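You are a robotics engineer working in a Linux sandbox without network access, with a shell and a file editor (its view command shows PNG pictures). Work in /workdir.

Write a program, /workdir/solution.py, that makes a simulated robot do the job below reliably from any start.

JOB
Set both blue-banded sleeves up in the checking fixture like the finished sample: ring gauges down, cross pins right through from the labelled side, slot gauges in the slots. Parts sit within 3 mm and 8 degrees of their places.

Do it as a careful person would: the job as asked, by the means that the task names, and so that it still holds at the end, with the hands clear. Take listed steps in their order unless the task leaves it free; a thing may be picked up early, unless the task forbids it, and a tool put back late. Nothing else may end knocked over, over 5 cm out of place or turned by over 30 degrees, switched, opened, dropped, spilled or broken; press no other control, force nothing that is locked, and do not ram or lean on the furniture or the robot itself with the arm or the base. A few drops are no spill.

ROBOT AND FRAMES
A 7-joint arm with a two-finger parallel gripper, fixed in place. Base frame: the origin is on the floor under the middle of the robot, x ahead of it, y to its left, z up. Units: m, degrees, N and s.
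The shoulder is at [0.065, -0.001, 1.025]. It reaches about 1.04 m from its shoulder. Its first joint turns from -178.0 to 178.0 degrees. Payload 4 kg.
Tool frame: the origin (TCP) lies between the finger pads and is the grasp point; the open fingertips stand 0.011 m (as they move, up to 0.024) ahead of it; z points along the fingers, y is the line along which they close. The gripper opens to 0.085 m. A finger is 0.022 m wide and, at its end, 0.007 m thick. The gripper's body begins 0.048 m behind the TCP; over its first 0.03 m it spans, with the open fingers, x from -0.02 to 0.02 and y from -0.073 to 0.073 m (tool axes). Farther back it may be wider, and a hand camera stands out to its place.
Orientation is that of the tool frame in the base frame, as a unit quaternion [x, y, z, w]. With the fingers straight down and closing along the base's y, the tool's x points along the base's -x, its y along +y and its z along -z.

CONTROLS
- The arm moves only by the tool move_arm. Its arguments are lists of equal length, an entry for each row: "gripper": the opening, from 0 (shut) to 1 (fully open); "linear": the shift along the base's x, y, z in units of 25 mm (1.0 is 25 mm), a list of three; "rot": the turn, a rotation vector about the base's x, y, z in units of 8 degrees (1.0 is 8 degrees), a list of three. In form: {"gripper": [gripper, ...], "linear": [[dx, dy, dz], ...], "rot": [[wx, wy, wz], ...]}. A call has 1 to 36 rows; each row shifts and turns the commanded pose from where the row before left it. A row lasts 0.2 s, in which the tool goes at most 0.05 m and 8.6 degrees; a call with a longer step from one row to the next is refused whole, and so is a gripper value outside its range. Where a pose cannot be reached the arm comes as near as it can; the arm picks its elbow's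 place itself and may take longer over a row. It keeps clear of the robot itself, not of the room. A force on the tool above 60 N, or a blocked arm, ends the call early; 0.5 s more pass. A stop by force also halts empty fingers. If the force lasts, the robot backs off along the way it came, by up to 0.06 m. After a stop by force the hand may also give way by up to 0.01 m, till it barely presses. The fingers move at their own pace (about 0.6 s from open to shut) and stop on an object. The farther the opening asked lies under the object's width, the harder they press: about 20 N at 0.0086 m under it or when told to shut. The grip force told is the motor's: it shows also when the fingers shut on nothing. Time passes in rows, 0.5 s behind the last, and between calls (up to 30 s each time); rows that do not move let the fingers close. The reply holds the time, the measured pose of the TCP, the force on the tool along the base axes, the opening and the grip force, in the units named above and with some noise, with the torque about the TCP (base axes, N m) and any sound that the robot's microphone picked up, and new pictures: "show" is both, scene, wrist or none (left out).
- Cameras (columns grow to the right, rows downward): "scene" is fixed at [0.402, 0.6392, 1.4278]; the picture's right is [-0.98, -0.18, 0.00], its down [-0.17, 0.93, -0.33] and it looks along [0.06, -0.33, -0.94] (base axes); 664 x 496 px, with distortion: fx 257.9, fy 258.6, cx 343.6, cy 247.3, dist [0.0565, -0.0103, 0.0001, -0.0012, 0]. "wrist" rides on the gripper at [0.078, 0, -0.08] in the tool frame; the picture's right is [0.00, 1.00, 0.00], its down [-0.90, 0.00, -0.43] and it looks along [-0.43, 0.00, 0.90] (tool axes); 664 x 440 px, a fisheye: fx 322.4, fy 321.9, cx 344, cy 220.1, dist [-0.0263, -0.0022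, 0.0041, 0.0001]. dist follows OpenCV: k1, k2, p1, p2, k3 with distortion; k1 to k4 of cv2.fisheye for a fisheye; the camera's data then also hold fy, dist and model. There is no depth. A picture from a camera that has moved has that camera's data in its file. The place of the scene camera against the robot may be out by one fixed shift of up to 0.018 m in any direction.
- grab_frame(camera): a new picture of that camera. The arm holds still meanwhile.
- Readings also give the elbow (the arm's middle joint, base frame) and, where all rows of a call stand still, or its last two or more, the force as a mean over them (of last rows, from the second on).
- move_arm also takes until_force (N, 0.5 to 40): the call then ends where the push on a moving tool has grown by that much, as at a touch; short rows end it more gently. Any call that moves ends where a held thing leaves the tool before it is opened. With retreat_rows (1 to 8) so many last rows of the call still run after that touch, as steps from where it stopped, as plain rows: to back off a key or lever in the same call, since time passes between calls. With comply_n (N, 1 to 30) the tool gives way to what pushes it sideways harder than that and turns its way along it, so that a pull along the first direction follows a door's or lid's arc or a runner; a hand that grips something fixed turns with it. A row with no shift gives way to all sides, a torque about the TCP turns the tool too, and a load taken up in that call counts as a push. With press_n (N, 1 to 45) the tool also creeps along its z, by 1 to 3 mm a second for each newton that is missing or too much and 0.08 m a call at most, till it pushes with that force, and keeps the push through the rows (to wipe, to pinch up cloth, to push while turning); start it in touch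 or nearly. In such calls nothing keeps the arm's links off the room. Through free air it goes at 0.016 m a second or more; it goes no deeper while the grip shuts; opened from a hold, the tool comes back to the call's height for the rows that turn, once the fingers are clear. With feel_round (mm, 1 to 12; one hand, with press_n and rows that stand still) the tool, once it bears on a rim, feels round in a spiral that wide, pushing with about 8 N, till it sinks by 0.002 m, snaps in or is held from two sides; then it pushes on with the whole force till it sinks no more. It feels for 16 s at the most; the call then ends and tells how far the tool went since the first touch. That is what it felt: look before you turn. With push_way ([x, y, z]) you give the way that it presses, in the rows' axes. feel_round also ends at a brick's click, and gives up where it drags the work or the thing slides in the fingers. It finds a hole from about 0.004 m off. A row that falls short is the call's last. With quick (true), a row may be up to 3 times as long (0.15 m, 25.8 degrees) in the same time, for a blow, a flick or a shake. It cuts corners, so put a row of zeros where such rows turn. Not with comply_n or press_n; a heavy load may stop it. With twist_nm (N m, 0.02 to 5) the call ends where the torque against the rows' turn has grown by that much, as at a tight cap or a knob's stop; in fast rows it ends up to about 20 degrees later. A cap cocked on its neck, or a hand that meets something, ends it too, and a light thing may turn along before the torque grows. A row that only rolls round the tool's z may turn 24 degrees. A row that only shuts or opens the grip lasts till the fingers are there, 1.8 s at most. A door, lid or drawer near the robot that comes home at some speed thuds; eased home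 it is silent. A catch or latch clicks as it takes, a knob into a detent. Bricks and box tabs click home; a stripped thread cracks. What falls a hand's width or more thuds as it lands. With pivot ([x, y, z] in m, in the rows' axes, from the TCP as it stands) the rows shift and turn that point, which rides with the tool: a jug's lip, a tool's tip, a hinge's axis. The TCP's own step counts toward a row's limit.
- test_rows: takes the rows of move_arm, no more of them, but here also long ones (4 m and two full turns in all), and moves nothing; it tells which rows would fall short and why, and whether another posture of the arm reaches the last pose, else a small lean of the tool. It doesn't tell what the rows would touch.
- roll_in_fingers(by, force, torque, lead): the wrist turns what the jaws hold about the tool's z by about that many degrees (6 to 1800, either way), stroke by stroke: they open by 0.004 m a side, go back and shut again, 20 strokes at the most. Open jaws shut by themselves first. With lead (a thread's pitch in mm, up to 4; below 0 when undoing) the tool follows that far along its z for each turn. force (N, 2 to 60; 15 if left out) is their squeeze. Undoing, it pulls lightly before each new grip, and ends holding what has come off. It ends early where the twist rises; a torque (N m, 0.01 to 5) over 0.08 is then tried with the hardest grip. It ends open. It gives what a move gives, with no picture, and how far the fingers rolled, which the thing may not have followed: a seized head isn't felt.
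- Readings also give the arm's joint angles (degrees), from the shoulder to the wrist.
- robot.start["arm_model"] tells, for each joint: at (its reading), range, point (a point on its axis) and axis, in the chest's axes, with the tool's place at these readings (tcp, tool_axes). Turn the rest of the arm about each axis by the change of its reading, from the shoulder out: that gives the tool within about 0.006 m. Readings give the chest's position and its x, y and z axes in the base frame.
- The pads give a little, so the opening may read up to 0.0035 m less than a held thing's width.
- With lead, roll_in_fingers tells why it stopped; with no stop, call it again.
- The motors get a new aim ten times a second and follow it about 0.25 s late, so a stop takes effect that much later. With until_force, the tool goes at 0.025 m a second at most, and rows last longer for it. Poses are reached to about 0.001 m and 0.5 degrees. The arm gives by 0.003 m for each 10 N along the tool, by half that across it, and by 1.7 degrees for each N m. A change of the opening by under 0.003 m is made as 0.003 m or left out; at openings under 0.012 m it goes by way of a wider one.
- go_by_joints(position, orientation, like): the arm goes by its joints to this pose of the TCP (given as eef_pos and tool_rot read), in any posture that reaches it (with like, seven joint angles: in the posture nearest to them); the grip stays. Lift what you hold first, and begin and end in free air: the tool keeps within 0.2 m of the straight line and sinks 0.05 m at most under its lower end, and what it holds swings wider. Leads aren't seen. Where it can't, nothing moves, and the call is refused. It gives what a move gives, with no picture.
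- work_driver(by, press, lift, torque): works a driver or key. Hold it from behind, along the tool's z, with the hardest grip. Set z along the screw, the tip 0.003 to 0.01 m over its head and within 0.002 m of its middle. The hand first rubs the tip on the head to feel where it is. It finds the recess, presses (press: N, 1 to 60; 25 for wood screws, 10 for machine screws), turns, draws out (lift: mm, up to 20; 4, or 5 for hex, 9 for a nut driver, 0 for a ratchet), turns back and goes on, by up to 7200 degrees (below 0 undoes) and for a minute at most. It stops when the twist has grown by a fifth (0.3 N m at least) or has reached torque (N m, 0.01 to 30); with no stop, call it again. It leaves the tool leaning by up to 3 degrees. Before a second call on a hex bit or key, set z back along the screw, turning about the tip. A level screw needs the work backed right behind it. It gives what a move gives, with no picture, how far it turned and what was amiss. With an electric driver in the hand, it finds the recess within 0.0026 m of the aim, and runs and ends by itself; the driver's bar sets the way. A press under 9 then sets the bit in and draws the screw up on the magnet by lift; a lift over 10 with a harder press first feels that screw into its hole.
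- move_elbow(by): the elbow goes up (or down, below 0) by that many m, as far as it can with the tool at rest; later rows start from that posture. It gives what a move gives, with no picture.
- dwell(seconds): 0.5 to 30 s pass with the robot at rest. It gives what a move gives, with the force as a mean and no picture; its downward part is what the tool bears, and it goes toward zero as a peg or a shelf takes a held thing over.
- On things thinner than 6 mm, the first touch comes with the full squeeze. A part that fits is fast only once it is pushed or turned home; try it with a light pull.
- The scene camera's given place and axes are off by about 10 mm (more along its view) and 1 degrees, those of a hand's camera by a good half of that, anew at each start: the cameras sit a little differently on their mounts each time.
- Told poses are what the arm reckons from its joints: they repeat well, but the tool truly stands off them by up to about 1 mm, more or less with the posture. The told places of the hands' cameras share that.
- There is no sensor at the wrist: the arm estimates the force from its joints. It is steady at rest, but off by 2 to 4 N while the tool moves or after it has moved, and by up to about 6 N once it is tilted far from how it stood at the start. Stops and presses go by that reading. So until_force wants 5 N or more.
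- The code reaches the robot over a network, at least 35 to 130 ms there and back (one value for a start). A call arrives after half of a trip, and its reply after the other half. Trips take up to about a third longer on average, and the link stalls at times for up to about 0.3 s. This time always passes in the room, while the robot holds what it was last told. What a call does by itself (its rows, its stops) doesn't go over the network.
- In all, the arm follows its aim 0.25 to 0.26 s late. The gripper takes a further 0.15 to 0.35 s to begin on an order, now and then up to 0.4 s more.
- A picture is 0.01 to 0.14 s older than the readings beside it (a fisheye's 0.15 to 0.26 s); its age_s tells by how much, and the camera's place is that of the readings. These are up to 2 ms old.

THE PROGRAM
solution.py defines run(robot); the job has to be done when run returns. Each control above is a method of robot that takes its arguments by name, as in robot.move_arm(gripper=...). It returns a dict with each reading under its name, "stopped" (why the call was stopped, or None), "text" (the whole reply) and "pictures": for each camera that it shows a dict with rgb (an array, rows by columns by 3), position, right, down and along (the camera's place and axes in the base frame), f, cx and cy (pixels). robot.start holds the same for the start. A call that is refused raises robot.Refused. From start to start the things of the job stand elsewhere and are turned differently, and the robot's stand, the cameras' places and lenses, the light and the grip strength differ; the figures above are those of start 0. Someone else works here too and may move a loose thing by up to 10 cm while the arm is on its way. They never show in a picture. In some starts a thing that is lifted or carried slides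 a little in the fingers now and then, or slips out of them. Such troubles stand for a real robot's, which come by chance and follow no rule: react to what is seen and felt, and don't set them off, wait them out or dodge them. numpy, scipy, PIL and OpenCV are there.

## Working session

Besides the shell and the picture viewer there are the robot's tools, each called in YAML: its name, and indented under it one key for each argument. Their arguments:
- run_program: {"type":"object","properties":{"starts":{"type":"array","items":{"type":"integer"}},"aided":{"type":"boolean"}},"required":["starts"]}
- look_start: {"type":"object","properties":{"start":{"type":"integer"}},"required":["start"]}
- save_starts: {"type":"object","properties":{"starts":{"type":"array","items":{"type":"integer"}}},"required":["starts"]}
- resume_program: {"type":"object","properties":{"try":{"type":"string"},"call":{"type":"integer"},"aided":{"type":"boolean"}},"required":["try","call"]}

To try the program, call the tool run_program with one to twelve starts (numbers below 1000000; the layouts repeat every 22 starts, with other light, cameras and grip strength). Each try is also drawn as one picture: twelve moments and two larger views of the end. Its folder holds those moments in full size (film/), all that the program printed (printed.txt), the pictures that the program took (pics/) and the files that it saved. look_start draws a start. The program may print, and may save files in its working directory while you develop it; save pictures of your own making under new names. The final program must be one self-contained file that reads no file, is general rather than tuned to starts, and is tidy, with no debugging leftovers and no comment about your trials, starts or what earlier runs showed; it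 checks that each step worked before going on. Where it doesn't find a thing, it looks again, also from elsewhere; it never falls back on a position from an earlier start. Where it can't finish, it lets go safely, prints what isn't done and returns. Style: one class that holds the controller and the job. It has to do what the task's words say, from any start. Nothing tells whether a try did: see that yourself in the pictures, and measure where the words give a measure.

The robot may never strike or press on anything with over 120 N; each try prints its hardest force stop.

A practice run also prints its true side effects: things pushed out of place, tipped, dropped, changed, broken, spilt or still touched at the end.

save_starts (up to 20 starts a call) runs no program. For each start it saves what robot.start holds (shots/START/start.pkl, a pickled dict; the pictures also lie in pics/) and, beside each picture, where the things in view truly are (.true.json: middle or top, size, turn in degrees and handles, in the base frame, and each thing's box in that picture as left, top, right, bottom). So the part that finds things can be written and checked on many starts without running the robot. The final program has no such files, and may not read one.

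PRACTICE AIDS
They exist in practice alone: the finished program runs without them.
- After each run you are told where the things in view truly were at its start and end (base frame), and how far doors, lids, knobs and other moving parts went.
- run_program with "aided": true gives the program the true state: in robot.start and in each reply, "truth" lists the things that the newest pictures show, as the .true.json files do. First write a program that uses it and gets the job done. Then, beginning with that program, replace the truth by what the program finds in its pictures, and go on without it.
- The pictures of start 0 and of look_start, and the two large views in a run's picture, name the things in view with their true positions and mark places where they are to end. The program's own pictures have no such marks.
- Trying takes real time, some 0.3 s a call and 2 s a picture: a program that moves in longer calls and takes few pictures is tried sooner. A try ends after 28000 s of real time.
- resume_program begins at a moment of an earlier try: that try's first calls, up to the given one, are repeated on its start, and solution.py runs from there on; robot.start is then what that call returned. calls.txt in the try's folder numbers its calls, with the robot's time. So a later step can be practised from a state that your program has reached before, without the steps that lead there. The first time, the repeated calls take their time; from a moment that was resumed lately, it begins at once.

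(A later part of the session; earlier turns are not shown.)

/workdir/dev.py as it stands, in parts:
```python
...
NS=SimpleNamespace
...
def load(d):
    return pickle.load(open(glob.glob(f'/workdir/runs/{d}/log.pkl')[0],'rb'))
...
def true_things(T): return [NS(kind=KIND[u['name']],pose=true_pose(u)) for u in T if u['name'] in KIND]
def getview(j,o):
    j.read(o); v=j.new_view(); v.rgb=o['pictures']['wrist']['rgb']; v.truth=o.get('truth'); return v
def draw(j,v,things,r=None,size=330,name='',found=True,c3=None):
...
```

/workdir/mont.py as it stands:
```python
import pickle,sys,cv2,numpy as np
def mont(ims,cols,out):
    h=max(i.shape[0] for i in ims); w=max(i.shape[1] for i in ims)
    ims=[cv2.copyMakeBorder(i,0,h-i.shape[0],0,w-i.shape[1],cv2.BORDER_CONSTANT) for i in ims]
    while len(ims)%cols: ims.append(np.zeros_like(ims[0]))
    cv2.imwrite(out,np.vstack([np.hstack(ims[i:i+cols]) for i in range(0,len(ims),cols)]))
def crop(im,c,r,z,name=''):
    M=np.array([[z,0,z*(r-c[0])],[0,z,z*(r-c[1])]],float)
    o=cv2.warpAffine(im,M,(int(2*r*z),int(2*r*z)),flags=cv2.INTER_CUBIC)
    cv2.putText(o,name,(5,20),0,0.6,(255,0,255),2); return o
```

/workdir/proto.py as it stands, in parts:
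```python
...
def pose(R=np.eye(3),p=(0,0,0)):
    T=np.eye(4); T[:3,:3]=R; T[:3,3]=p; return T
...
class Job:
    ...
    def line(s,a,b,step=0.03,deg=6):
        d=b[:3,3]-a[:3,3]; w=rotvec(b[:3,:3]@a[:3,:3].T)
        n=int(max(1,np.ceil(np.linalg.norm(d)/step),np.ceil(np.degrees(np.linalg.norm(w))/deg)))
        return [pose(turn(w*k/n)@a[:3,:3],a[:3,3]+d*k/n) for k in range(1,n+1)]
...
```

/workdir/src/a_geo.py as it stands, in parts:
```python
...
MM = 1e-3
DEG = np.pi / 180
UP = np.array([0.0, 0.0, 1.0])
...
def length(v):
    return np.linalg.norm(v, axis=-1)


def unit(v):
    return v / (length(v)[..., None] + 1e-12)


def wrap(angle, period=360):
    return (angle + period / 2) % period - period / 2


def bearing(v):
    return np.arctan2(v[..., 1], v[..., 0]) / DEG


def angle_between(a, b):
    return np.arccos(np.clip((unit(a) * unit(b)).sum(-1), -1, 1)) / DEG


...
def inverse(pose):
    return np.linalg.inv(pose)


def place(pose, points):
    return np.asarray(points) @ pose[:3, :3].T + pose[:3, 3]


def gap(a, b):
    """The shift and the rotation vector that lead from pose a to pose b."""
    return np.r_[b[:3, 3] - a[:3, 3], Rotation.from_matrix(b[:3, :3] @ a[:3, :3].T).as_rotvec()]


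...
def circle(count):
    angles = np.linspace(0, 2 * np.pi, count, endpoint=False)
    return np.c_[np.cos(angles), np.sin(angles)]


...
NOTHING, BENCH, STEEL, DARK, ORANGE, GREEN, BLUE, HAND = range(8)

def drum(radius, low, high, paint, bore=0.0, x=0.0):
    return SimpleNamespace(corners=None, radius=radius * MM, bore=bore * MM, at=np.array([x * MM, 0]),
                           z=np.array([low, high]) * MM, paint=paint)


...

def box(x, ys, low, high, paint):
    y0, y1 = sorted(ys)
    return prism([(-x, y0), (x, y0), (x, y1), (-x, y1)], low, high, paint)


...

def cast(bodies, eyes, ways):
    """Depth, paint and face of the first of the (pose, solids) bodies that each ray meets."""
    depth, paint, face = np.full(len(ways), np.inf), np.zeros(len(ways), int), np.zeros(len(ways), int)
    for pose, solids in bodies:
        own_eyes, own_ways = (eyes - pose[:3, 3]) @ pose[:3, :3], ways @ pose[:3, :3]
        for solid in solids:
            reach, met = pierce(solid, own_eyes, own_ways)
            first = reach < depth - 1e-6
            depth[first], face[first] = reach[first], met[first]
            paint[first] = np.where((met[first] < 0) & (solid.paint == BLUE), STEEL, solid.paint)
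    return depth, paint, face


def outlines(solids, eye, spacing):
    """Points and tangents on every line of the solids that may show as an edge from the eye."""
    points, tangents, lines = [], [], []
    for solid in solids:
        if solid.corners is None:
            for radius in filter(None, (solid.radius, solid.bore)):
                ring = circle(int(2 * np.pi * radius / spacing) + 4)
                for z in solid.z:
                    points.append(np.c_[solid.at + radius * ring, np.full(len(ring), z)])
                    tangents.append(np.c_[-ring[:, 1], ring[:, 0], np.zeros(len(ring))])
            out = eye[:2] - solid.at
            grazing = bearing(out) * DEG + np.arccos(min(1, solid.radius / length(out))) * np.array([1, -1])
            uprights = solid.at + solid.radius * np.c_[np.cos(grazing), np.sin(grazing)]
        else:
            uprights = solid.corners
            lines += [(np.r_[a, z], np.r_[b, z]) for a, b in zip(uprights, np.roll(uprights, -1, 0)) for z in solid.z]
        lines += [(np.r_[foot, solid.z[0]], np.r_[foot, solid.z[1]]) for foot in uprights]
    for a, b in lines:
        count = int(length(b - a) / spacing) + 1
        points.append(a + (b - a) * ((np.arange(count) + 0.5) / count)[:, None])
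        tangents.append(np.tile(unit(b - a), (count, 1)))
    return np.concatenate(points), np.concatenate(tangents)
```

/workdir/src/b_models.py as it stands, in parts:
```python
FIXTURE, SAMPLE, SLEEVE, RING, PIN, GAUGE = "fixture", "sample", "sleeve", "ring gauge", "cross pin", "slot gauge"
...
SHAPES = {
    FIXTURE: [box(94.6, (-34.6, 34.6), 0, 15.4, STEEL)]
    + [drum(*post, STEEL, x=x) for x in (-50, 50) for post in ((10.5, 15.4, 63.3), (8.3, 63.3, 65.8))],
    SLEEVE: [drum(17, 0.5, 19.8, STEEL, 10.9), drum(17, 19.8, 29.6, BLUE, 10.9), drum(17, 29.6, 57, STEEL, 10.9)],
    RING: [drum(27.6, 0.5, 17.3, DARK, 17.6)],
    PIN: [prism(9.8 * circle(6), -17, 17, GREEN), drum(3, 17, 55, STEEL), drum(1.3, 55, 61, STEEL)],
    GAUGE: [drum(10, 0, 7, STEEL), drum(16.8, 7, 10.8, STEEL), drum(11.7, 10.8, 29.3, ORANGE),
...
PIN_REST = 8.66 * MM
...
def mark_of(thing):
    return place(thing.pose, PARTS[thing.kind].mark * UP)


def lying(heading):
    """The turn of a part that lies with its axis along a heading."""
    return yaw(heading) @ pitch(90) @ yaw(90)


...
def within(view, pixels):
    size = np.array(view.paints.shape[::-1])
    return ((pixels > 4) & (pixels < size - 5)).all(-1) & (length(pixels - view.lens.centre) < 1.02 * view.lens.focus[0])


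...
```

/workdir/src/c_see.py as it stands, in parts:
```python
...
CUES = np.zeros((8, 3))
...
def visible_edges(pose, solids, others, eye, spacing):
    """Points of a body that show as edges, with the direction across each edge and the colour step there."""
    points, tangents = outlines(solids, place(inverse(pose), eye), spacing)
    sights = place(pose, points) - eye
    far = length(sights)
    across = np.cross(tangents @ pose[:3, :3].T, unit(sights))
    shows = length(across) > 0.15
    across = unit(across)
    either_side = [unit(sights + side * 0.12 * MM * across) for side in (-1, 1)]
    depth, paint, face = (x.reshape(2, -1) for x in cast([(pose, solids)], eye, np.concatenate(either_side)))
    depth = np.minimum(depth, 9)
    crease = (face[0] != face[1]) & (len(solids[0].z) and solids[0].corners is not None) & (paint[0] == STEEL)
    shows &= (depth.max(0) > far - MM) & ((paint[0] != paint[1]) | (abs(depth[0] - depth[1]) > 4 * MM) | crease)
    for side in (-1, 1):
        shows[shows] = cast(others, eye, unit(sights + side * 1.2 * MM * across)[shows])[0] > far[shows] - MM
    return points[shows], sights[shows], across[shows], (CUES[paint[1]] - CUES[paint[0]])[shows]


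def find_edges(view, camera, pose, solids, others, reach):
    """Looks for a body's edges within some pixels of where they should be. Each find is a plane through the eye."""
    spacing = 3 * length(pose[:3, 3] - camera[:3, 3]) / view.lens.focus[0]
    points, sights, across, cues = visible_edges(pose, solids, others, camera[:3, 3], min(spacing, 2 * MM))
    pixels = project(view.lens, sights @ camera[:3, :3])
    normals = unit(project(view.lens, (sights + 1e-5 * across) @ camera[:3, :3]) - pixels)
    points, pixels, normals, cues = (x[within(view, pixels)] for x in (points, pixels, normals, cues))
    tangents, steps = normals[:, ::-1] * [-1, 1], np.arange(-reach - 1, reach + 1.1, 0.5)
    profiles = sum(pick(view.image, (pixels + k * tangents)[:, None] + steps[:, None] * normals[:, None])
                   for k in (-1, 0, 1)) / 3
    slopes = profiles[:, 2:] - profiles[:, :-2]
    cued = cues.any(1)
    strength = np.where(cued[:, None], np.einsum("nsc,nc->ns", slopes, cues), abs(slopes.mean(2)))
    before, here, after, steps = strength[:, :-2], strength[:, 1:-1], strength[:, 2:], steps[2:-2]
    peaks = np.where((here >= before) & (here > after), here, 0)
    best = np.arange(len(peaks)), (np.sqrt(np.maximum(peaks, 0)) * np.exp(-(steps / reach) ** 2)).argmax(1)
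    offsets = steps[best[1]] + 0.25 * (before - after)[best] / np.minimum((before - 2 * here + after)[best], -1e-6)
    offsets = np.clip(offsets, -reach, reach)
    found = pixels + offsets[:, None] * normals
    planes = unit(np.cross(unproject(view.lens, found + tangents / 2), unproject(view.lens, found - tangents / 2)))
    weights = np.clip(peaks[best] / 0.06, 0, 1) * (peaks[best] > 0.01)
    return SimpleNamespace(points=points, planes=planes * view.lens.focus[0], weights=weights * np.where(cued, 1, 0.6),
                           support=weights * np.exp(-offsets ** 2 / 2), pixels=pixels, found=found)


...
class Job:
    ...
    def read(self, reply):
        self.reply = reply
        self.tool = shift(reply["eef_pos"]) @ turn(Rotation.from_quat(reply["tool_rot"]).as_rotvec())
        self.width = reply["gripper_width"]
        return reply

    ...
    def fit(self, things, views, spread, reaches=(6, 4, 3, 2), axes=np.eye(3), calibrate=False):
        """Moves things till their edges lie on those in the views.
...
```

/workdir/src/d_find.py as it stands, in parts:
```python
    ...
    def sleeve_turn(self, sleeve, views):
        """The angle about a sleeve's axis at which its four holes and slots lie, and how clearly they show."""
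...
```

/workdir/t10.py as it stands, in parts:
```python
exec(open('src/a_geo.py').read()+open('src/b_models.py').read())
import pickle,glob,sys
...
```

View /workdir/v/a.png

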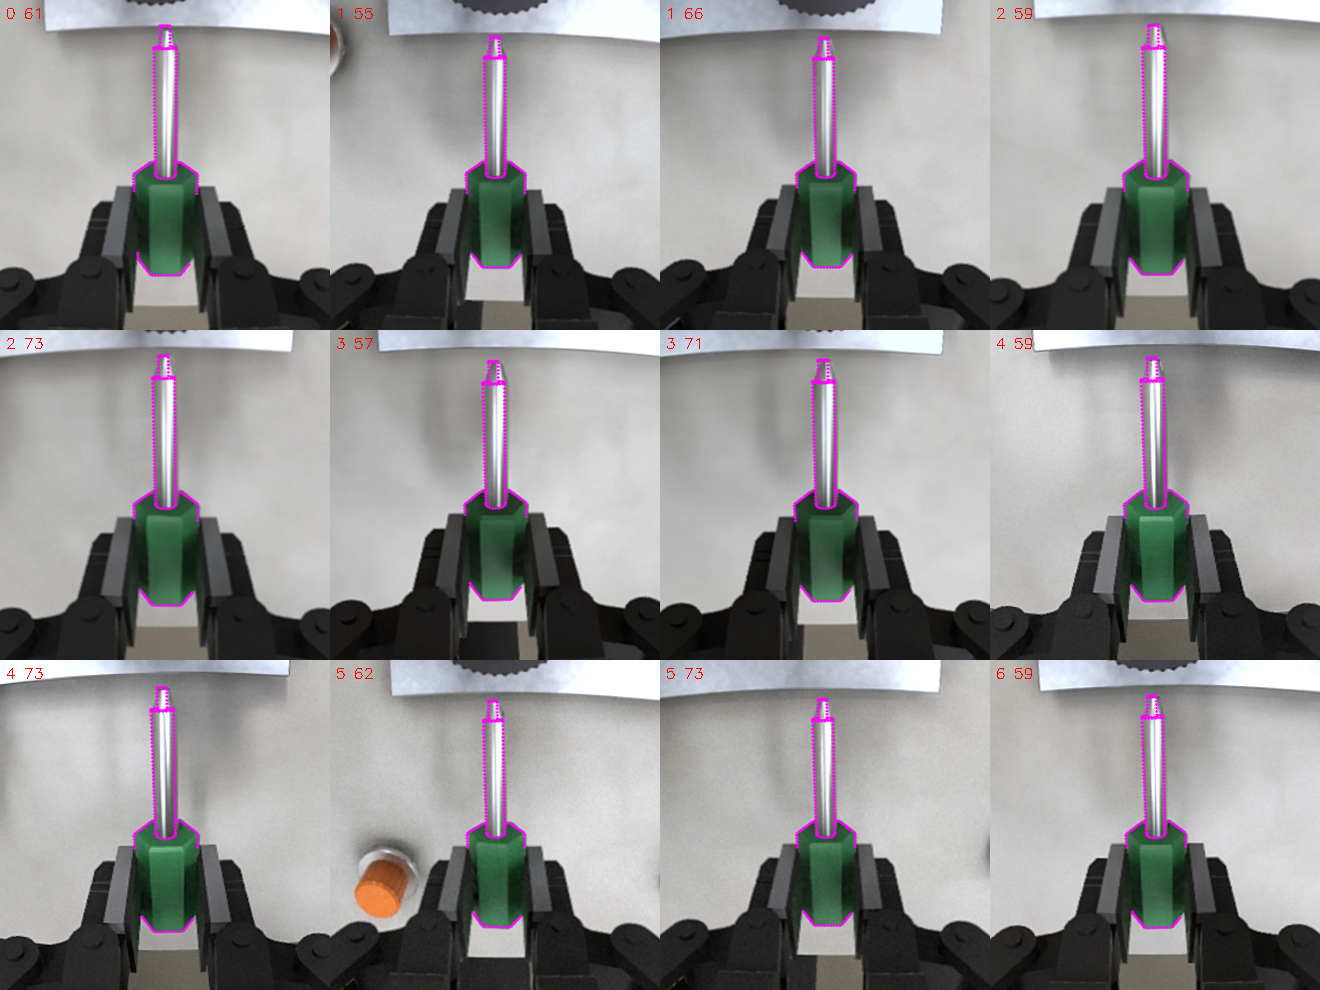

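```bash
cd /workdir; grep -h "SLIDE" runs/00[78]*/dbg.txt | awk '{print}' | cut -c1-100 | grep -v "lifted" ; grep -h "SLIDE lifted" runs/00[78]*/dbg.txt | python3 -c "
import sys,re
for l in sys.stdin:
    m=re.search(r'\[ *(-?[\d.]+) +(-?[\d.]+) +(-?[\d.]+) *\] (\d+)',l[10:])
    if not m or abs(float(m[3]))>2 or int(m[4])>1: print(l.strip())
"; python3 - <<'E'
from dev import *
D=pickle.load(open('inhand.pkl','rb'))
ims=[]
for d,k in (('008_start4',59),('008_start6',59),('008_start2',57)):
    o=D[d][2][k][1]; im=o['pictures']['wrist']['rgb'][:,:,::-1]
    ims.append(cv2.resize(np.vstack([im[50:110,300:390],im[175:310,300:390]]),None,fx=5,fy=5,interpolation=cv2.INTER_CUBIC))
mont(ims,3,'v/a.png')
E
```

```text
[44 105s] SLIDE above ring gauge [-0.04 -0.65  5.4 ] 0 135.0 0.0548
[73 174s] SLIDE before cross pin [ 0.84 -0.08  0.43] 4 -90.0 0.0192
[46 109s] SLIDE above ring gauge [-0.45  0.5   7.2 ] 0 -45.0 0.0547
[25 59s] SLIDE above blue-banded sleeve [-0.55 -0.35  4.2 ] 0 -137.0 0.0343
[51 113s] SLIDE above ring gauge [-63.96 -87.21  66.18] 0 -135.0 0.0
[62 138s] SLIDE before cross pin [-0.62  0.02 -0.03] 8 -45.0 0.0192
[46 106s] SLIDE above ring gauge [1.61 1.24 1.26] 0 41.0 0.0556
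[71 157s] SLIDE before cross pin [ 34.04 -29.53 136.98] 178 127.0 0.0
[50 109s] SLIDE lifted ring gauge [-10.59  -0.64  58.57] 0 59.0 0.0
```

View /workdir/v/a.png

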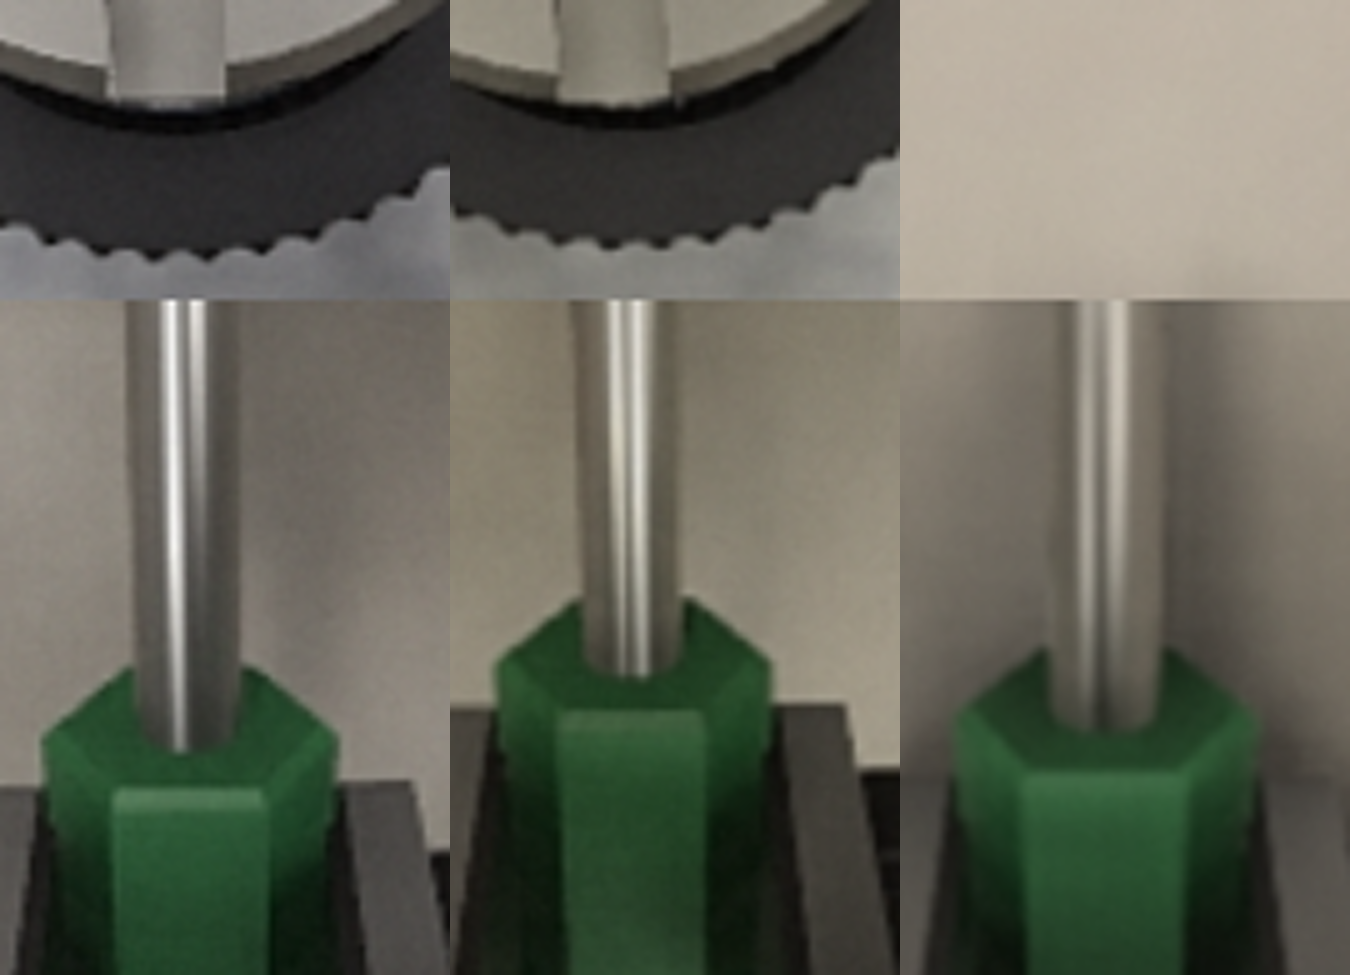

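```bash
cd /workdir; python3 - <<'E'
from dev import *
s=pickle.load(open('shots/1/start.pkl','rb')); print(s['arm_model']['range'], s.keys())
D=pickle.load(open('inhand.pkl','rb'))
ims=[]
for d,k in (('008_start4',59),('008_start6',59),('008_start2',57),('008_start3',57)):
    o=D[d][2][k][1]; im=o['pictures']['wrist']['rgb'][:,:,::-1]
    ims.append(cv2.resize(np.vstack([im[100:165,310:376],im[320:440,310:376]]),None,fx=5,fy=5,interpolation=cv2.INTER_CUBIC))
mont(ims,4,'v/a.png')
E
```

```text
[[-175.0, 175.0], [-126.0, 126.0], [-175.0, 175.0], [2.0, 145.0], [-175.0, 175.0], [-117.0, 117.0], [-175.0, 175.0]] dict_keys(['stopped', 'text', 'time_s', 'eef_pos', 'tool_rot', 'force', 'ft_torque', 'gripper_width', 'grip_force', 'joint angles', 'elbow', 'chest position', 'chest axes', 'pictures', 'arm_model'])
```

View /workdir/v/a.png

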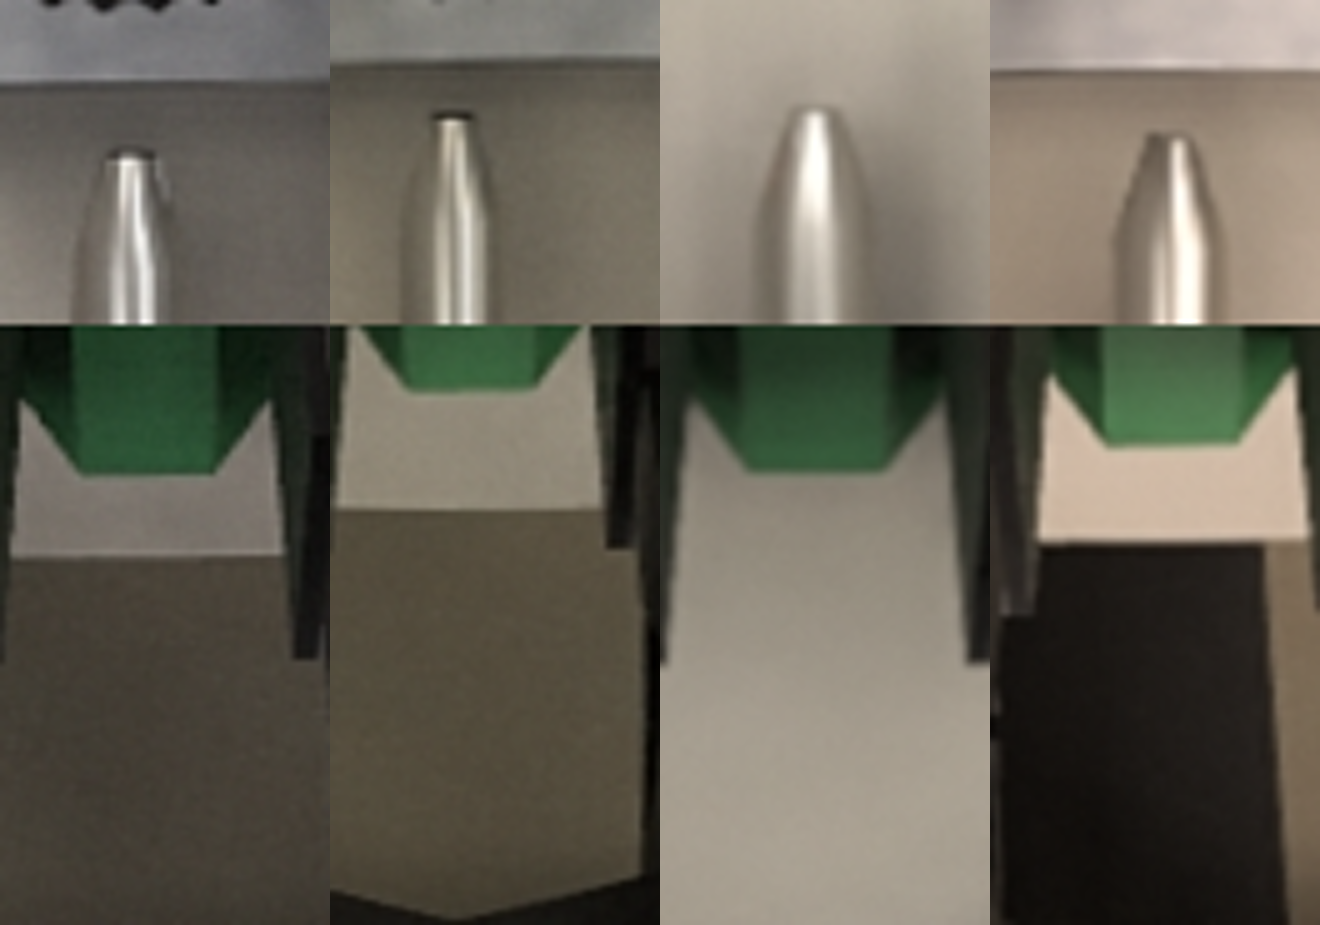

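```bash
cd /workdir; python3 - <<'E'
s=open('src/a_geo.py').read()
a=s.index('def drum('); b=s.index('def box(')
s=s[:a]+'''def drum(radii, low, high, paint, bore=0.0, x=0.0, trust=1.0):
    """A cylinder, tube or cone, measured in mm. Trust is the weight of its edges in a fit."""
    return SimpleNamespace(corners=None, radii=np.ones(2) * radii * MM, bore=bore * MM, at=np.array([x * MM, 0]),
                           z=np.array([low, high]) * MM, paint=paint, trust=trust)


def prism(corners, low, high, paint):
    corners = np.array(corners) * MM
    sides = np.roll(corners, -1, 0) - corners
    normals = unit(sides[:, ::-1] * [1, -1])
    return SimpleNamespace(corners=corners, normals=normals, offsets=(normals * corners).sum(1), bore=0.0,
                           z=np.array([low, high]) * MM, paint=paint, trust=1.0)


'''+s[b:]
a=s.index('def box('); b=s.index('def cast(')
s=s[:a]+'''def box(x, y, low, high, paint):
    return prism([(-x, -y), (x, -y), (x, y), (-x, y)], low, high, paint)


def pierce(solid, eyes, ways):
    """How far each ray runs to the solid, and the face it meets: 0 an end, -1 the bore, above 0 a side."""
    ends = (solid.z - eyes[..., 2:]) / (ways[:, 2:] + 1e-12)
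    if solid.corners is None:
        aside, square = eyes[..., :2] - solid.at, (ways[:, :2] ** 2).sum(1) + 1e-12
        closest = -(ways[:, :2] * aside).sum(1) / square

        def through(radius):
            half = closest ** 2 - ((aside ** 2).sum(-1) - radius ** 2) / square
            half = np.where(half > 0, np.sqrt(np.abs(half)), np.nan)
            return closest - half, closest + half

        (near, far), side = through(np.interp(eyes[..., 2] + closest * ways[:, 2], solid.z, solid.radii)), 1
    else:
        slope = ways[:, :2] @ solid.normals.T + 1e-12
        hits = (solid.offsets - eyes[..., :2] @ solid.normals.T) / slope
        entries = np.where(slope < 0, hits, -np.inf)
        near, far, side = entries.max(1), np.where(slope > 0, hits, np.inf).min(1), 1 + entries.argmax(1)
    face = np.where(near > ends.min(1), side, 0)
    near, far = np.maximum(near, ends.min(1)), np.minimum(far, ends.max(1))
    if solid.bore:
        first, last = through(solid.bore)
        hollow = (first < near) & (near < last)
        near, face = np.where(hollow, last, near), np.where(hollow, -1, face)
    return np.where((near < far) & (near > 0), near, np.inf), face


'''+s[b:]
a=s.index('def outlines(')
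s=s[:a]+'''def outlines(solids, eye, spacing):
    """Points, tangents and trust along every line of the solids that may show as an edge from the eye."""
    points, tangents, trust = [], [], []
    for solid in solids:
        if solid.corners is None:
            for radius, z in [*zip(solid.radii, solid.z)] + [(solid.bore, z) for z in solid.z if solid.bore]:
                ring = circle(int(2 * np.pi * radius / spacing) + 4)
                points += list(np.c_[solid.at + radius * ring, np.full(len(ring), z)])
                tangents += list(np.c_[-ring[:, 1], ring[:, 0], np.zeros(len(ring))])
            out = eye[:2] - solid.at
            grazing = bearing(out) * DEG + np.arccos(min(1, solid.radii[0] / length(out))) * np.array([1, -1])
            lines = [np.c_[solid.at + np.outer(solid.radii, [np.cos(angle), np.sin(angle)]), solid.z] for angle in grazing]
        else:
            lines = [np.c_[[corner, corner], solid.z] for corner in solid.corners]
            lines += [np.c_[[a, b], [z, z]] for a, b in zip(solid.corners, np.roll(solid.corners, -1, 0)) for z in solid.z]
        for a, b in lines:
            count = int(length(b - a) / spacing) + 1
            points += list(a + np.outer((np.arange(count) + 0.5) / count, b - a))
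            tangents += [unit(b - a)] * count
        trust += [solid.trust] * (len(points) - len(trust))
    return np.array(points), np.array(tangents), np.array(trust)
'''
open('src/a_geo.py','w').write(s)
s=open('src/b_models.py').read()
s=s.replace("box(94.6, (-34.6, 34.6), 0, 15.4, STEEL)","box(94.6, 34.6, 0, 15.4, STEEL)")
s=s.replace("drum(3, 17, 55, STEEL), drum(1.3, 55, 61, STEEL)]","drum(3, 17, 55, STEEL, trust=0.1),\n          drum((3, 1.3), 55, 61, STEEL)]")
open('src/b_models.py','w').write(s)
s=open('src/c_see.py').read()
s=s.replace("points, tangents = outlines(solids","points, tangents, trust = outlines(solids")
s=s.replace("""    crease = (face[0] != face[1]) & (len(solids[0].z) and solids[0].corners is not None) & (paint[0] == STEEL)
""","""    crease = (face[0] != face[1]) & (solids is SHAPES[FIXTURE])
""")
s=s.replace('''with the direction across each edge and the colour step there."""''','''with the direction across each edge, its colour step and trust."""''')
s=s.replace("(CUES[paint[1]] - CUES[paint[0]])[shows]\n","(CUES[paint[1]] - CUES[paint[0]])[shows], trust[shows]\n")
s=s.replace("points, sights, across, cues = visible_edges","points, sights, across, cues, trust = visible_edges")
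s=s.replace("points, pixels, normals, cues = (x[within(view, pixels)] for x in (points, pixels, normals, cues))","points, pixels, normals, cues, trust = (x[within(view, pixels)] for x in (points, pixels, normals, cues, trust))")
s=s.replace("weights=weights * np.where(cued, 1, 0.6)","weights=weights * trust * np.where(cued, 1, 0.6)")
open('src/c_see.py','w').write(s)
E
cat > t21.py <<'E'
# refine dims on in-hand views with known height
from dev import *
import dev
from scipy.optimize import minimize
D=pickle.load(open('inhand.pkl','rb'))
def samples(kind,tags=('shut','lifted','above','before')):
  S=[]
  for d,(M,b,V,st) in D.items():
    j=Job(NS(start=st)); j.mount=M; j.bench=b; ks=sorted(V)
    for n,i in enumerate(ks):
        tag,o=V[i]
        if tag!='shut': continue
        j.read(o); tt=min(true_things(o['truth']),key=lambda t:length(t.pose[:3,3]-j.tool[:3,3]))
        if tt.kind!=kind: continue
        P=tt.pose.copy()
        if kind==PIN:
            P[2,3]=0.735+PIN_REST; P[:3,:3]=lying(bearing(j.tool[:3,0]))[:3,:3]
        else: P[2,3]=0.735
        G=inverse(j.tool)@P; G[1,3]=0
        for k in ks[n:n+3]:
            tag,o=V[k]
            if o['gripper_width']<0.01 or tag not in tags: continue
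            v=getview(j,o); v.name=f'{d[-1]} {k} {tag[:4]}'
            tr=min([u for u in true_things(o['truth']) if u.kind==kind],key=lambda u:length(u.pose[:3,3]-(j.tool@G)[:3,3]))
            S.append((j,v,G,tr.pose))
  return S
def run(kind,S,spread,verbose=False,reaches=(8,5,3,2)):
    R=[]
    for j,v,G,tr in S:
        t=NS(kind=kind,pose=v.tool@G); j.things=[]
        j.fit([t],[v],lambda _:spread,reaches,axes=v.tool[:3,:3]); v.t=t
        ch=gap(G,inverse(v.tool)@t.pose); tipz=(place(inverse(v.tool)@t.pose,[0,0,.061])-place(G,[0,0,.061]))[2]
        R.append(np.r_[ch[:3]*1e3,ch[4]/DEG,tipz*1e3,t.support,(t.pose[:3,3]-tr[:3,3])@v.tool[:3,:3]*1e3])
        if verbose: print(v.name,R[-1])
    return np.array(R)
if __name__=='__main__':
  S=samples(PIN); sp=np.array([3*MM,1*MM,5*MM,1*DEG,8*DEG,0.3*DEG])
  for R_,butt,face,tip in ((9.8,-17,17,61),(9.8,-16.6,16.6,61),(10,-16.6,16.6,61),(10,-16.6,16.6,60.5),(9.7,-16.6,16.6,60.5),(9.8,-16.3,16.3,61)):
    SHAPES[PIN][:]=[prism(R_*circle(6),butt,face,GREEN),drum(3,face,55,STEEL,trust=.1),drum((3,1.3),55,tip,STEEL)]
    R=run(PIN,S,sp); print(R_,butt,face,tip,np.median(R,0)[:6],R.std(0)[:5])
E
python3 t21.py
```

```text
9.8 -17 17 61 [ 0.56  0.38  0.78 -0.18  0.81  0.54] [0.49 0.35 0.46 0.98 1.4 ]
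9.8 -16.6 16.6 61 [ 1.    0.38  0.18 -1.59  1.81  0.51] [0.52 0.34 0.45 1.13 1.46]
10 -16.6 16.6 61 [ 0.24  0.37  1.22 -1.99  3.19  0.5 ] [0.51 0.36 0.47 0.94 1.33]
10 -16.6 16.6 60.5 [ 0.47  0.37  1.05 -1.86  2.95  0.52] [0.56 0.36 0.35 0.74 1.02]
9.7 -16.6 16.6 60.5 [ 1.27  0.38 -0.09 -1.43  1.41  0.53] [0.48 0.34 0.45 1.13 1.53]
9.8 -16.3 16.3 61 [ 1.33  0.38 -0.24 -2.58  2.35  0.5 ] [0.65 0.34 0.63 1.57 1.89]
```

```bash
cd /workdir; sed -i 's/prism(9.8 \* circle(6)/prism(9.7 * circle(6)/' src/b_models.py; cat > t22.py <<'E'
from t21 import *
ims=[]
for kind in (PIN,SLEEVE,RING,GAUGE):
    S=samples(kind); sp=np.array([3*MM,1*MM,5*MM,.5*DEG,8*DEG,0.3*DEG])
    R=run(kind,S,sp,reaches=(12,8,5,3,2)); print(kind,len(S),np.median(R,0),R.std(0),R[:,5].min())
    for (j,v,G,tr),r in zip(S,R):
        if abs(r[3])>2.5 or abs(r[6:]).max()>2: print('   ',v.name,r)
    if kind!=PIN:
      for j,v,G,tr in [s for s in S if 'abov' in s[1].name][:10:3]: ims.append(draw(j,v,[v.t],r=85,name=v.name,c3=mark_of(v.t)))
mont(ims,4,'v/a.png')
E
python3 t22.py
```

```text
cross pin 38 [0.85 0.37 0.23 0.02 0.04 0.55 0.73 0.31 0.09] [0.51 0.34 0.43 0.99 1.38 0.06 0.56 0.6  0.49] 0.40623702683304713
    0 61 befo [ 1.95  1.04 -0.19  0.83 -1.07  0.59  2.18  1.1   0.25]
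    3 69 shut [ 1.42  0.67 -0.39  3.3  -3.9   0.42  1.42  0.54 -0.39]
    5 62 befo [ 0.82  0.25  1.05 -2.76  3.99  0.54  0.74 -0.3   0.4 ]
sleeve 42 [ 0.02  0.37 -0.23 -0.31 -0.23  0.75 -0.    0.09 -0.3 ] [0.73 0.32 1.15 0.41 1.19 0.08 0.74 0.42 1.04] 0.4747477884906736
    0 8 shut [-3.24  0.92  3.69 -0.95  4.17  0.62 -3.24  0.79  3.69]
    6 8 shut [-1.57  0.47  3.99  1.65  4.01  0.64 -1.57 -0.13  3.99]
ring gauge 40 [-0.77  0.4   0.64 -1.05  0.7   0.72 -0.74  0.11  0.64] [0.47 0.36 1.32 0.42 1.32 0.09 0.44 0.42 0.45] 0.18221465400476006
slot gauge 42 [-0.55  0.4   0.49  1.04  0.5   0.61 -0.3   0.1   0.37] [1.85 0.38 2.32 3.52 2.48 0.08 1.91 0.47 2.34] 0.4297483078523022
    0 86 shut [-4.22  0.89  3.44 -3.75  3.56  0.53 -4.22  1.01  3.44]
    0 87 lift [-4.12  0.88  3.16 -4.08  3.31  0.52 -4.2   1.05  3.16]
    0 88 abov [-3.35  0.93  5.6   4.24  5.77  0.58 -3.57  0.4   5.9 ]
    1 76 shut [-3.69 -0.34  6.32  8.23  6.93  0.58 -3.69 -0.39  6.32]
    1 90 shut [-4.18 -0.38  5.5   1.37  5.52  0.58 -4.18 -0.01  5.5 ]
    2 82 shut [-3.74  0.24  4.91  6.53  4.68  0.59 -3.74  0.56  4.91]
    2 84 abov [-4.68  0.23  3.63 -4.4   4.24  0.59 -4.37  0.79  1.96]
    2 98 shut [-3.51  0.24  5.15  8.07  5.77  0.6  -3.51  0.62  5.15]
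    3 95 shut [-3.33  0.64  4.91  7.28  5.35  0.55 -3.33 -0.38  4.91]
    4 85 shut [-2.22  0.41 -0.25 -2.24 -0.21  0.54 -2.22  0.17 -0.25]
    4 87 abov [-0.57  0.34 -0.12  2.63 -0.05  0.71  0.14  0.41  0.18]
    4 102 shut [-5.    0.24  0.53 -7.21  1.21  0.43 -5.    0.31  0.53]
    4 104 abov [-0.39  0.45  0.12  3.08  0.13  0.74  0.53  1.06  0.35]
    5 83 shut [-3.73 -0.08  6.05  6.2   6.44  0.59 -3.73 -0.14  6.05]
    5 98 shut [-3.09  0.05  6.13  9.6   7.    0.55 -3.09  0.01  6.13]
    6 83 shut [-2.33  0.53  2.46 -0.12  2.46  0.56 -2.33  0.2   2.46]
    6 97 shut [-3.08  0.51  4.65  8.28  5.29  0.58 -3.08 -0.49  4.65]
    6 98 lift [-3.97  0.57  4.95  1.45  4.97  0.47 -3.29 -0.15  3.95]
```

View /workdir/v/a.png

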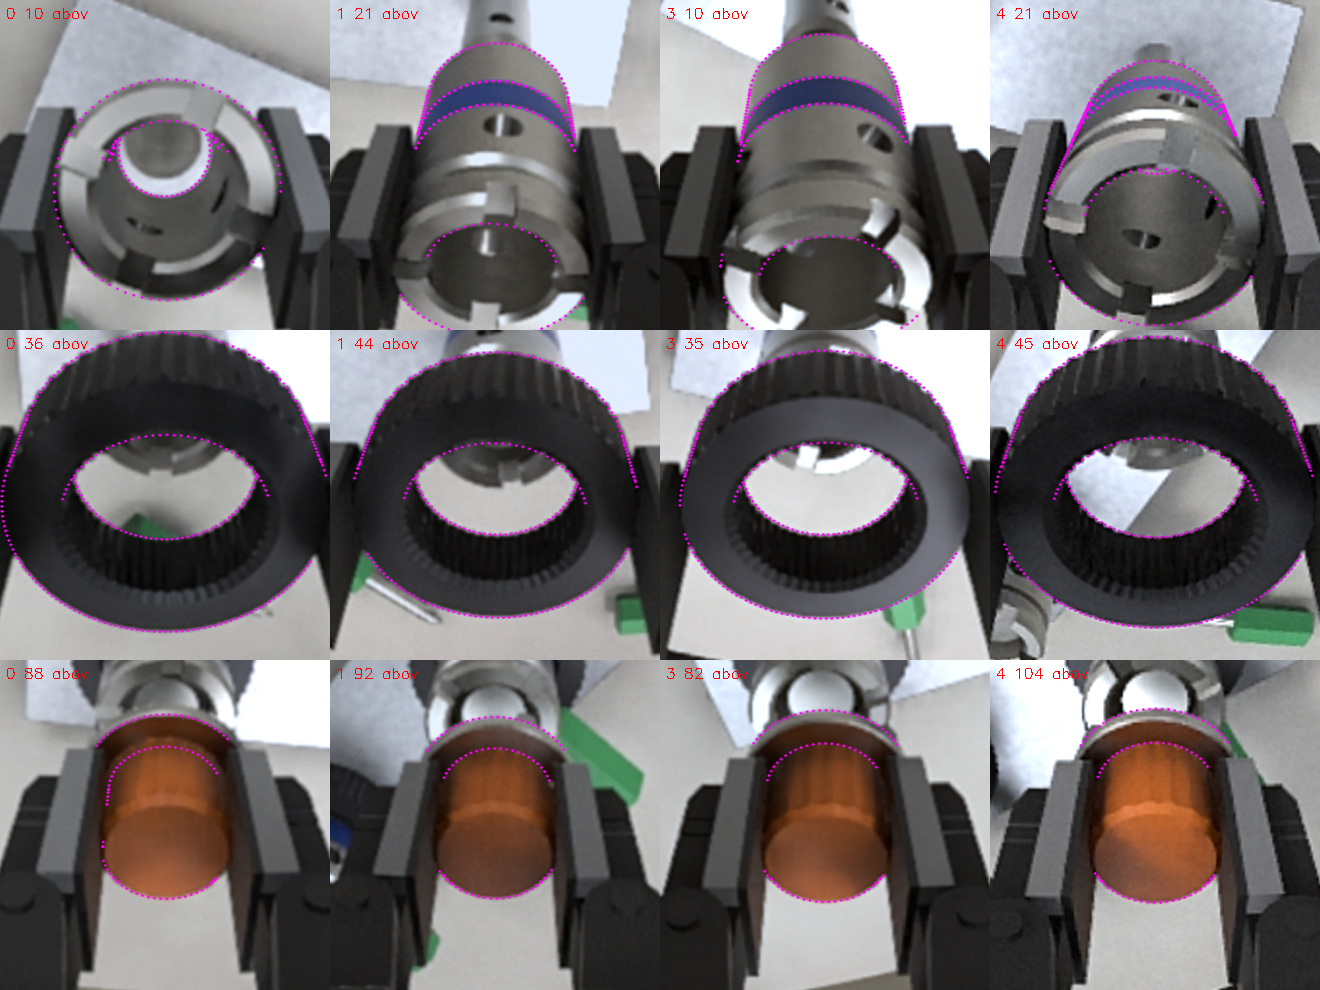

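```bash
cd /workdir; python3 - <<'E'
from dev import *
import json
R={}
for k in range(20):
    s=pickle.load(open(f'shots/{k}/start.pkl','rb')); sh=np.add(s['chest position'],[s['arm_model']['point'][0][0],0,0])
    T=json.load(open(glob.glob(f'shots/{k}/pics/*scene.true.json')[0])); T=T if isinstance(T,list) else T.get('things',T)
    for t in true_things(T):
        r=t.pose[:3,3]-sh; R.setdefault(t.kind,[]).append((round(length(r[:2]),2),k,int(angle_between(r*[1,1,0],t.pose[:3,2])) if t.kind==PIN else round(sh[2],2)))
for k,v in R.items(): v.sort(); print(k,len(v),[tuple(map(float,x)) for x in v[:2]+v[-5:]])
E
grep -A14 "touched" runs/008_start6/dbg.txt | cut -c1-130 | head -34
```

```text
ring gauge 40 [(0.48, 4.0, 1.02), (0.55, 10.0, 1.02), (0.74, 11.0, 1.02), (0.75, 9.0, 1.02), (0.76, 12.0, 1.02), (0.77, 5.0, 1.02), (0.79, 18.0, 1.02)]
sleeve 40 [(0.35, 10.0, 1.02), (0.39, 0.0, 1.02), (0.82, 6.0, 1.02), (0.82, 8.0, 1.02), (0.85, 0.0, 1.02), (0.85, 13.0, 1.02), (0.85, 19.0, 1.02)]
cross pin 40 [(0.39, 14.0, 50.0), (0.4, 11.0, 119.0), (0.6, 10.0, 155.0), (0.6, 11.0, 137.0), (0.61, 14.0, 50.0), (0.63, 19.0, 148.0), (0.65, 2.0, 144.0)]
slot gauge 40 [(0.32, 14.0, 1.02), (0.36, 15.0, 1.02), (0.72, 10.0, 1.02), (0.73, 2.0, 1.02), (0.75, 13.0, 1.02), (0.76, 8.0, 1.02), (0.8, 19.0, 1.02)]
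fixture 11 [(0.52, 14.0, 1.02), (0.54, 2.0, 1.02), (0.61, 19.0, 1.02), (0.62, 1.0, 1.02), (0.62, 12.0, 1.02), (0.66, 3.0, 1.02), (0.66, 5.0, 1.02)]
[87 192s] touched err [ 0.87 -0.04  3.9 ] [ 0.09  0.04 -0.09] F [-0.5, 0.3, 0.7] w 0.024 26.9 q [ 18  49 -25  74  21  61  -8] [([0
[88 193s]  turn err [ 0.87 -0.04  3.9 ] [ 0.09 -0.31 -5.09] F [-1.0, -2.7, 7.4] w 0.024 26.7 q [ 19  49 -23  74  20  61 -13] []
[88 193s] [0.26, -0.08, 0.06]
[89 195s]  turn err [0.97 0.36 3.9 ] [ 0.01 -0.09 -9.96] F [-2.1, -1.6, 5.2] w 0.024 27.0 q [ 20  49 -22  74  19  61 -17] []
[89 195s] [0.09, 0.12, 0.01]
[90 197s]  turn err [0.87 0.36 3.9 ] [  0.08  -0.31 -14.88] F [-0.7, -0.6, 6.0] w 0.024 26.7 q [ 20  49 -21  74  18  60 -21] []
[90 197s] [0.14, -0.07, 0.04]
[91 198s]  turn err [ 0.17 -0.04  0.  ] [  0.07   0.06 -19.78] F [-1.2, -0.5, 2.2] w 0.0236 26.8 q [ 21  49 -19  74  16  60 -25] [
[91 198s] [-0.02, -0.16, 0.06]
[92 200s] open F [-1.6, -2.2, 0.1] w 0.0399 0.1 q [ 21  49 -19  74  16  60 -26] [([0.552, 0.297, 0.817], 135.0, 0)]
[93 202s] away F [-1.6, -0.6, -1.0] w 0.0399 0.1 q [ 21  44 -20  69  15  69 -24] [([0.552, 0.297, 0.817], 135.0, 0)]
[94 206s] hover F [-1.4, -0.5, 0.1] w 0.0461 0.1 q [  0  58 -17  53  15  71  -7] [([0.702, 0.07, 0.75], -9.0, 0)]
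[96 208s] down err [ 0.1   0.   -0.26] [ 0.    0.   -0.08] F [-1.8, -0.6, 0.4] w 0.0461 0.1 q [  0  62 -15  56  15  63  -8] []
[97 210s] shut err [0.   0.   1.04] [ 0.    0.   -0.08] F [-1.1, -0.5, 0.6] w 0.0236 26.6 q [  0  62 -15  56  15  63  -8] [([0.702
[98 212s] lifted F [-2.2, 0.3, -2.9] w 0.0236 26.3 q [  0  58 -16  54  14  70  -7] [([0.701, 0.069, 0.809], -7.0, 0)]
--
[101 219s] touched err [ 0.24 -0.04  4.9 ] [-0.01 -0.11 -0.17] F [-1.4, -0.1, 0.9] w 0.0236 26.6 q [ 16  51 -13  66  11  64 -39] [
[102 220s]  turn err [0.94 0.26 5.  ] [-0.01 -0.11 -5.01] F [-1.0, -1.8, 4.5] w 0.0236 26.4 q [ 16  51 -12  65  10  64 -43] []
[102 220s] [-0.07, -0.09, 0.26]
[103 222s]  turn err [0.94 0.06 5.  ] [  0.08  -0.35 -10.11] F [-1.1, -0.9, 7.7] w 0.0236 26.8 q [ 17  51 -10  66   9  64 -48] []
[103 222s] [-0.05, -0.24, -0.01]
[104 224s]  turn err [ 1.04 -0.14  5.  ] [  0.22  -0.13 -15.26] F [-2.2, -1.7, 7.4] w 0.0236 26.7 q [ 17  51  -9  66   8  64 -52] 
[104 224s] [0.15, -0.35, 0.2]
[105 225s]  turn err [1.04 0.06 5.  ] [  0.1   -0.12 -20.21] F [-1.4, -0.3, 6.1] w 0.0236 26.6 q [ 18  51  -8  66   7  64 -56] []
[105 225s] [-0.14, -0.41, 0.1]
[106 227s]  turn err [0.24 0.16 1.4 ] [  0.12   0.11 -25.1 ] F [-1.0, -0.1, 0.2] w 0.0236 26.5 q [ 19  51  -7  66   6  63 -60] []
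[106 227s] [0.16, -0.06, 0.0]
[107 228s] open F [-0.7, 0.3, 0.1] w 0.0399 0.1 q [ 19  51  -7  66   6  63 -60] [([0.552, 0.297, 0.817], 135.0, 0), ([0.622, 0.226
[108 230s] away F [0.0, 0.1, -0.9] w 0.0399 0.0 q [ 19  47  -7  60   5  73 -60] [([0.622, 0.226, 0.817], -48.0, 0)]
```

```bash
cd /workdir; cat > t23.py <<'E'
from t21 import *
sp=np.array([.4*MM,1*MM,4*MM,.3*DEG,1*DEG,0.3*DEG])
for kind in (PIN,RING,GAUGE):
    S=samples(kind); R=run(kind,S,sp,reaches=(5,3,2)); print(kind,len(S),np.median(R,0),R.std(0),R[:,5].min())
    for (j,v,G,tr),r in zip(S,R):
        if abs(r[3])>2.5 or abs(r[6:]).max()>2: print('   ',v.name,r)
S=samples(SLEEVE); R=run(SLEEVE,S,sp,reaches=(5,3,2)); print(np.median(R,0),R.std(0),R[:,5].min())
for (j,v,G,tr),r in zip(S,R):
    t=v.t; h,s=j.sleeve_turn(t,[v]); e=lambda x:wrap(x.argmax()*1.5+bearing(t.pose[:3,0])-bearing(tr[:3,0]),90)
    if 'lift' not in v.name: print(v.name,'tilt %.0f'%angle_between(v.tool[:3,2],-UP),'holes %.1f %.2f slots %.1f %.2f'%(e(h),h.max()-np.median(h),e(s),s.max()-np.median(s)))
E
python3 t23.py
```

```text
cross pin 38 [ 0.19  0.37  1.12 -0.18  1.38  0.51  0.12  0.29  1.03] [0.11 0.34 0.63 0.16 0.75 0.07 0.38 0.59 0.68] 0.3698310216491212
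    0 60 lift [ 0.36  1.02  1.7  -0.21  1.92  0.49 -0.15  1.12  2.34]
    0 61 befo [ 0.31  0.95  1.7  -0.29  2.    0.46  0.55  1.01  2.14]
ring gauge 40 [-0.29  0.4   0.31 -0.45  0.43  0.71 -0.36  0.15  0.18] [0.26 0.36 0.54 0.34 0.54 0.13 0.35 0.42 1.25] 0.17310027769437847
    1 44 abov [-0.02 -0.12  2.54 -1.13  2.55  0.37  0.02  0.17 -2.86]
    3 46 abov [ 0.38  0.6   0.63  0.08  0.63  0.17  0.83 -0.07 -6.57]
slot gauge 42 [ 0.01  0.42 -0.02  0.01 -0.02  0.63  0.03  0.12 -0.24] [0.14 0.37 0.62 0.16 0.62 0.07 0.3  0.46 0.61] 0.43216247652442313
[ 0.05  0.38 -0.1  -0.29 -0.06  0.74  0.04  0.09 -0.15] [0.28 0.31 0.76 0.19 0.76 0.09 0.42 0.41 0.45] 0.4295825837213399
0 8 shut tilt 28 holes -0.0 0.00 slots -1.5 0.04
0 10 abov tilt 28 holes -0.1 0.00 slots -0.1 0.14
0 20 shut tilt 0 holes -1.5 0.54 slots -1.5 0.13
0 22 abov tilt 0 holes 6.0 0.42 slots -21.0 0.06
1 8 shut tilt 0 holes 13.5 0.20 slots 0.0 0.22
1 10 abov tilt 0 holes 1.2 0.21 slots -0.3 0.16
1 19 shut tilt 0 holes -0.0 0.66 slots -0.0 0.27
1 21 abov tilt 0 holes 0.1 0.34 slots 0.1 0.23
2 8 shut tilt 16 holes 3.0 0.30 slots -0.0 0.36
2 10 abov tilt 15 holes 4.3 0.32 slots -0.2 0.21
2 20 shut tilt 0 holes -3.0 0.49 slots -0.0 0.18
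2 22 abov tilt 0 holes 2.9 0.33 slots 1.4 0.20
3 8 shut tilt 0 holes -0.0 0.85 slots -0.0 0.27
3 10 abov tilt 0 holes -1.3 0.54 slots 0.2 0.43
3 19 shut tilt 8 holes -1.5 0.59 slots -0.0 0.28
3 21 abov tilt 7 holes -1.5 0.59 slots -0.0 0.34
4 8 shut tilt 0 holes -1.5 0.52 slots 0.0 0.26
4 10 abov tilt 0 holes 1.4 0.66 slots -0.1 0.30
4 19 shut tilt 19 holes -0.0 0.34 slots -0.0 0.28
4 21 abov tilt 20 holes 0.2 0.27 slots 0.2 0.15
5 8 shut tilt 0 holes -0.0 0.44 slots -1.5 0.23
5 10 abov tilt 0 holes 0.1 0.36 slots -1.4 0.18
5 23 shut tilt 0 holes 0.0 0.42 slots 0.0 0.21
5 25 abov tilt 0 holes -1.0 0.51 slots 0.5 0.15
6 8 shut tilt 0 holes -0.0 0.42 slots -0.0 0.31
6 10 abov tilt 0 holes 1.0 0.41 slots 1.0 0.20
6 19 shut tilt 21 holes -0.0 0.03 slots -3.0 0.16
6 21 abov tilt 21 holes -0.6 0.04 slots 0.9 0.32
```

```bash
cd /workdir; cat > t24.py <<'E'
from t21 import *
sp=np.array([.4*MM,1*MM,4*MM,.3*DEG,1*DEG,0.3*DEG])
S=samples(SLEEVE); S=[s for s in S if s[1].name[:4] in('0 22','0 20','1 8 ','2 10')]; R=run(SLEEVE,S,sp,reaches=(5,3,2),verbose=True); ims=[]
for (j,v,G,tr) in S:
    t=v.t; h,s=j.sleeve_turn(t,[v]); o=draw(j,v,[t],r=85,name=v.name,c3=place(t.pose,[0,0,.04]))
    k=int(round(wrap(bearing(tr[:3,0])-bearing(t.pose[:3,0]),90)/1.5)); P=np.full((160,330,3),255,np.uint8)
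    for x,c in((h,(255,0,0)),(s,(0,0,255))): cv2.polylines(P,[np.c_[np.arange(60)*5.5,120-150*np.roll(x,30-k)].astype(int)],False,c)
    cv2.line(P,(165,0),(165,160),(0,0,0)); ims.append(np.vstack([o,P]))
mont(ims,4,'v/a.png')
E
python3 t24.py
```

```text
0 20 shut [ 0.48  0.95  0.53 -0.46  0.54  0.64  0.48  1.19  0.53]
0 22 abov [ 0.49  1.    0.43 -0.57  0.43  0.74  0.26  1.08  0.73]
1 8 shut [-0.06 -0.04  0.22 -0.18  0.22  0.68 -0.06 -0.14  0.22]
2 10 abov [ 0.6   0.24  0.33 -0.19  0.38  0.75 -0.39  0.07 -0.04]
```

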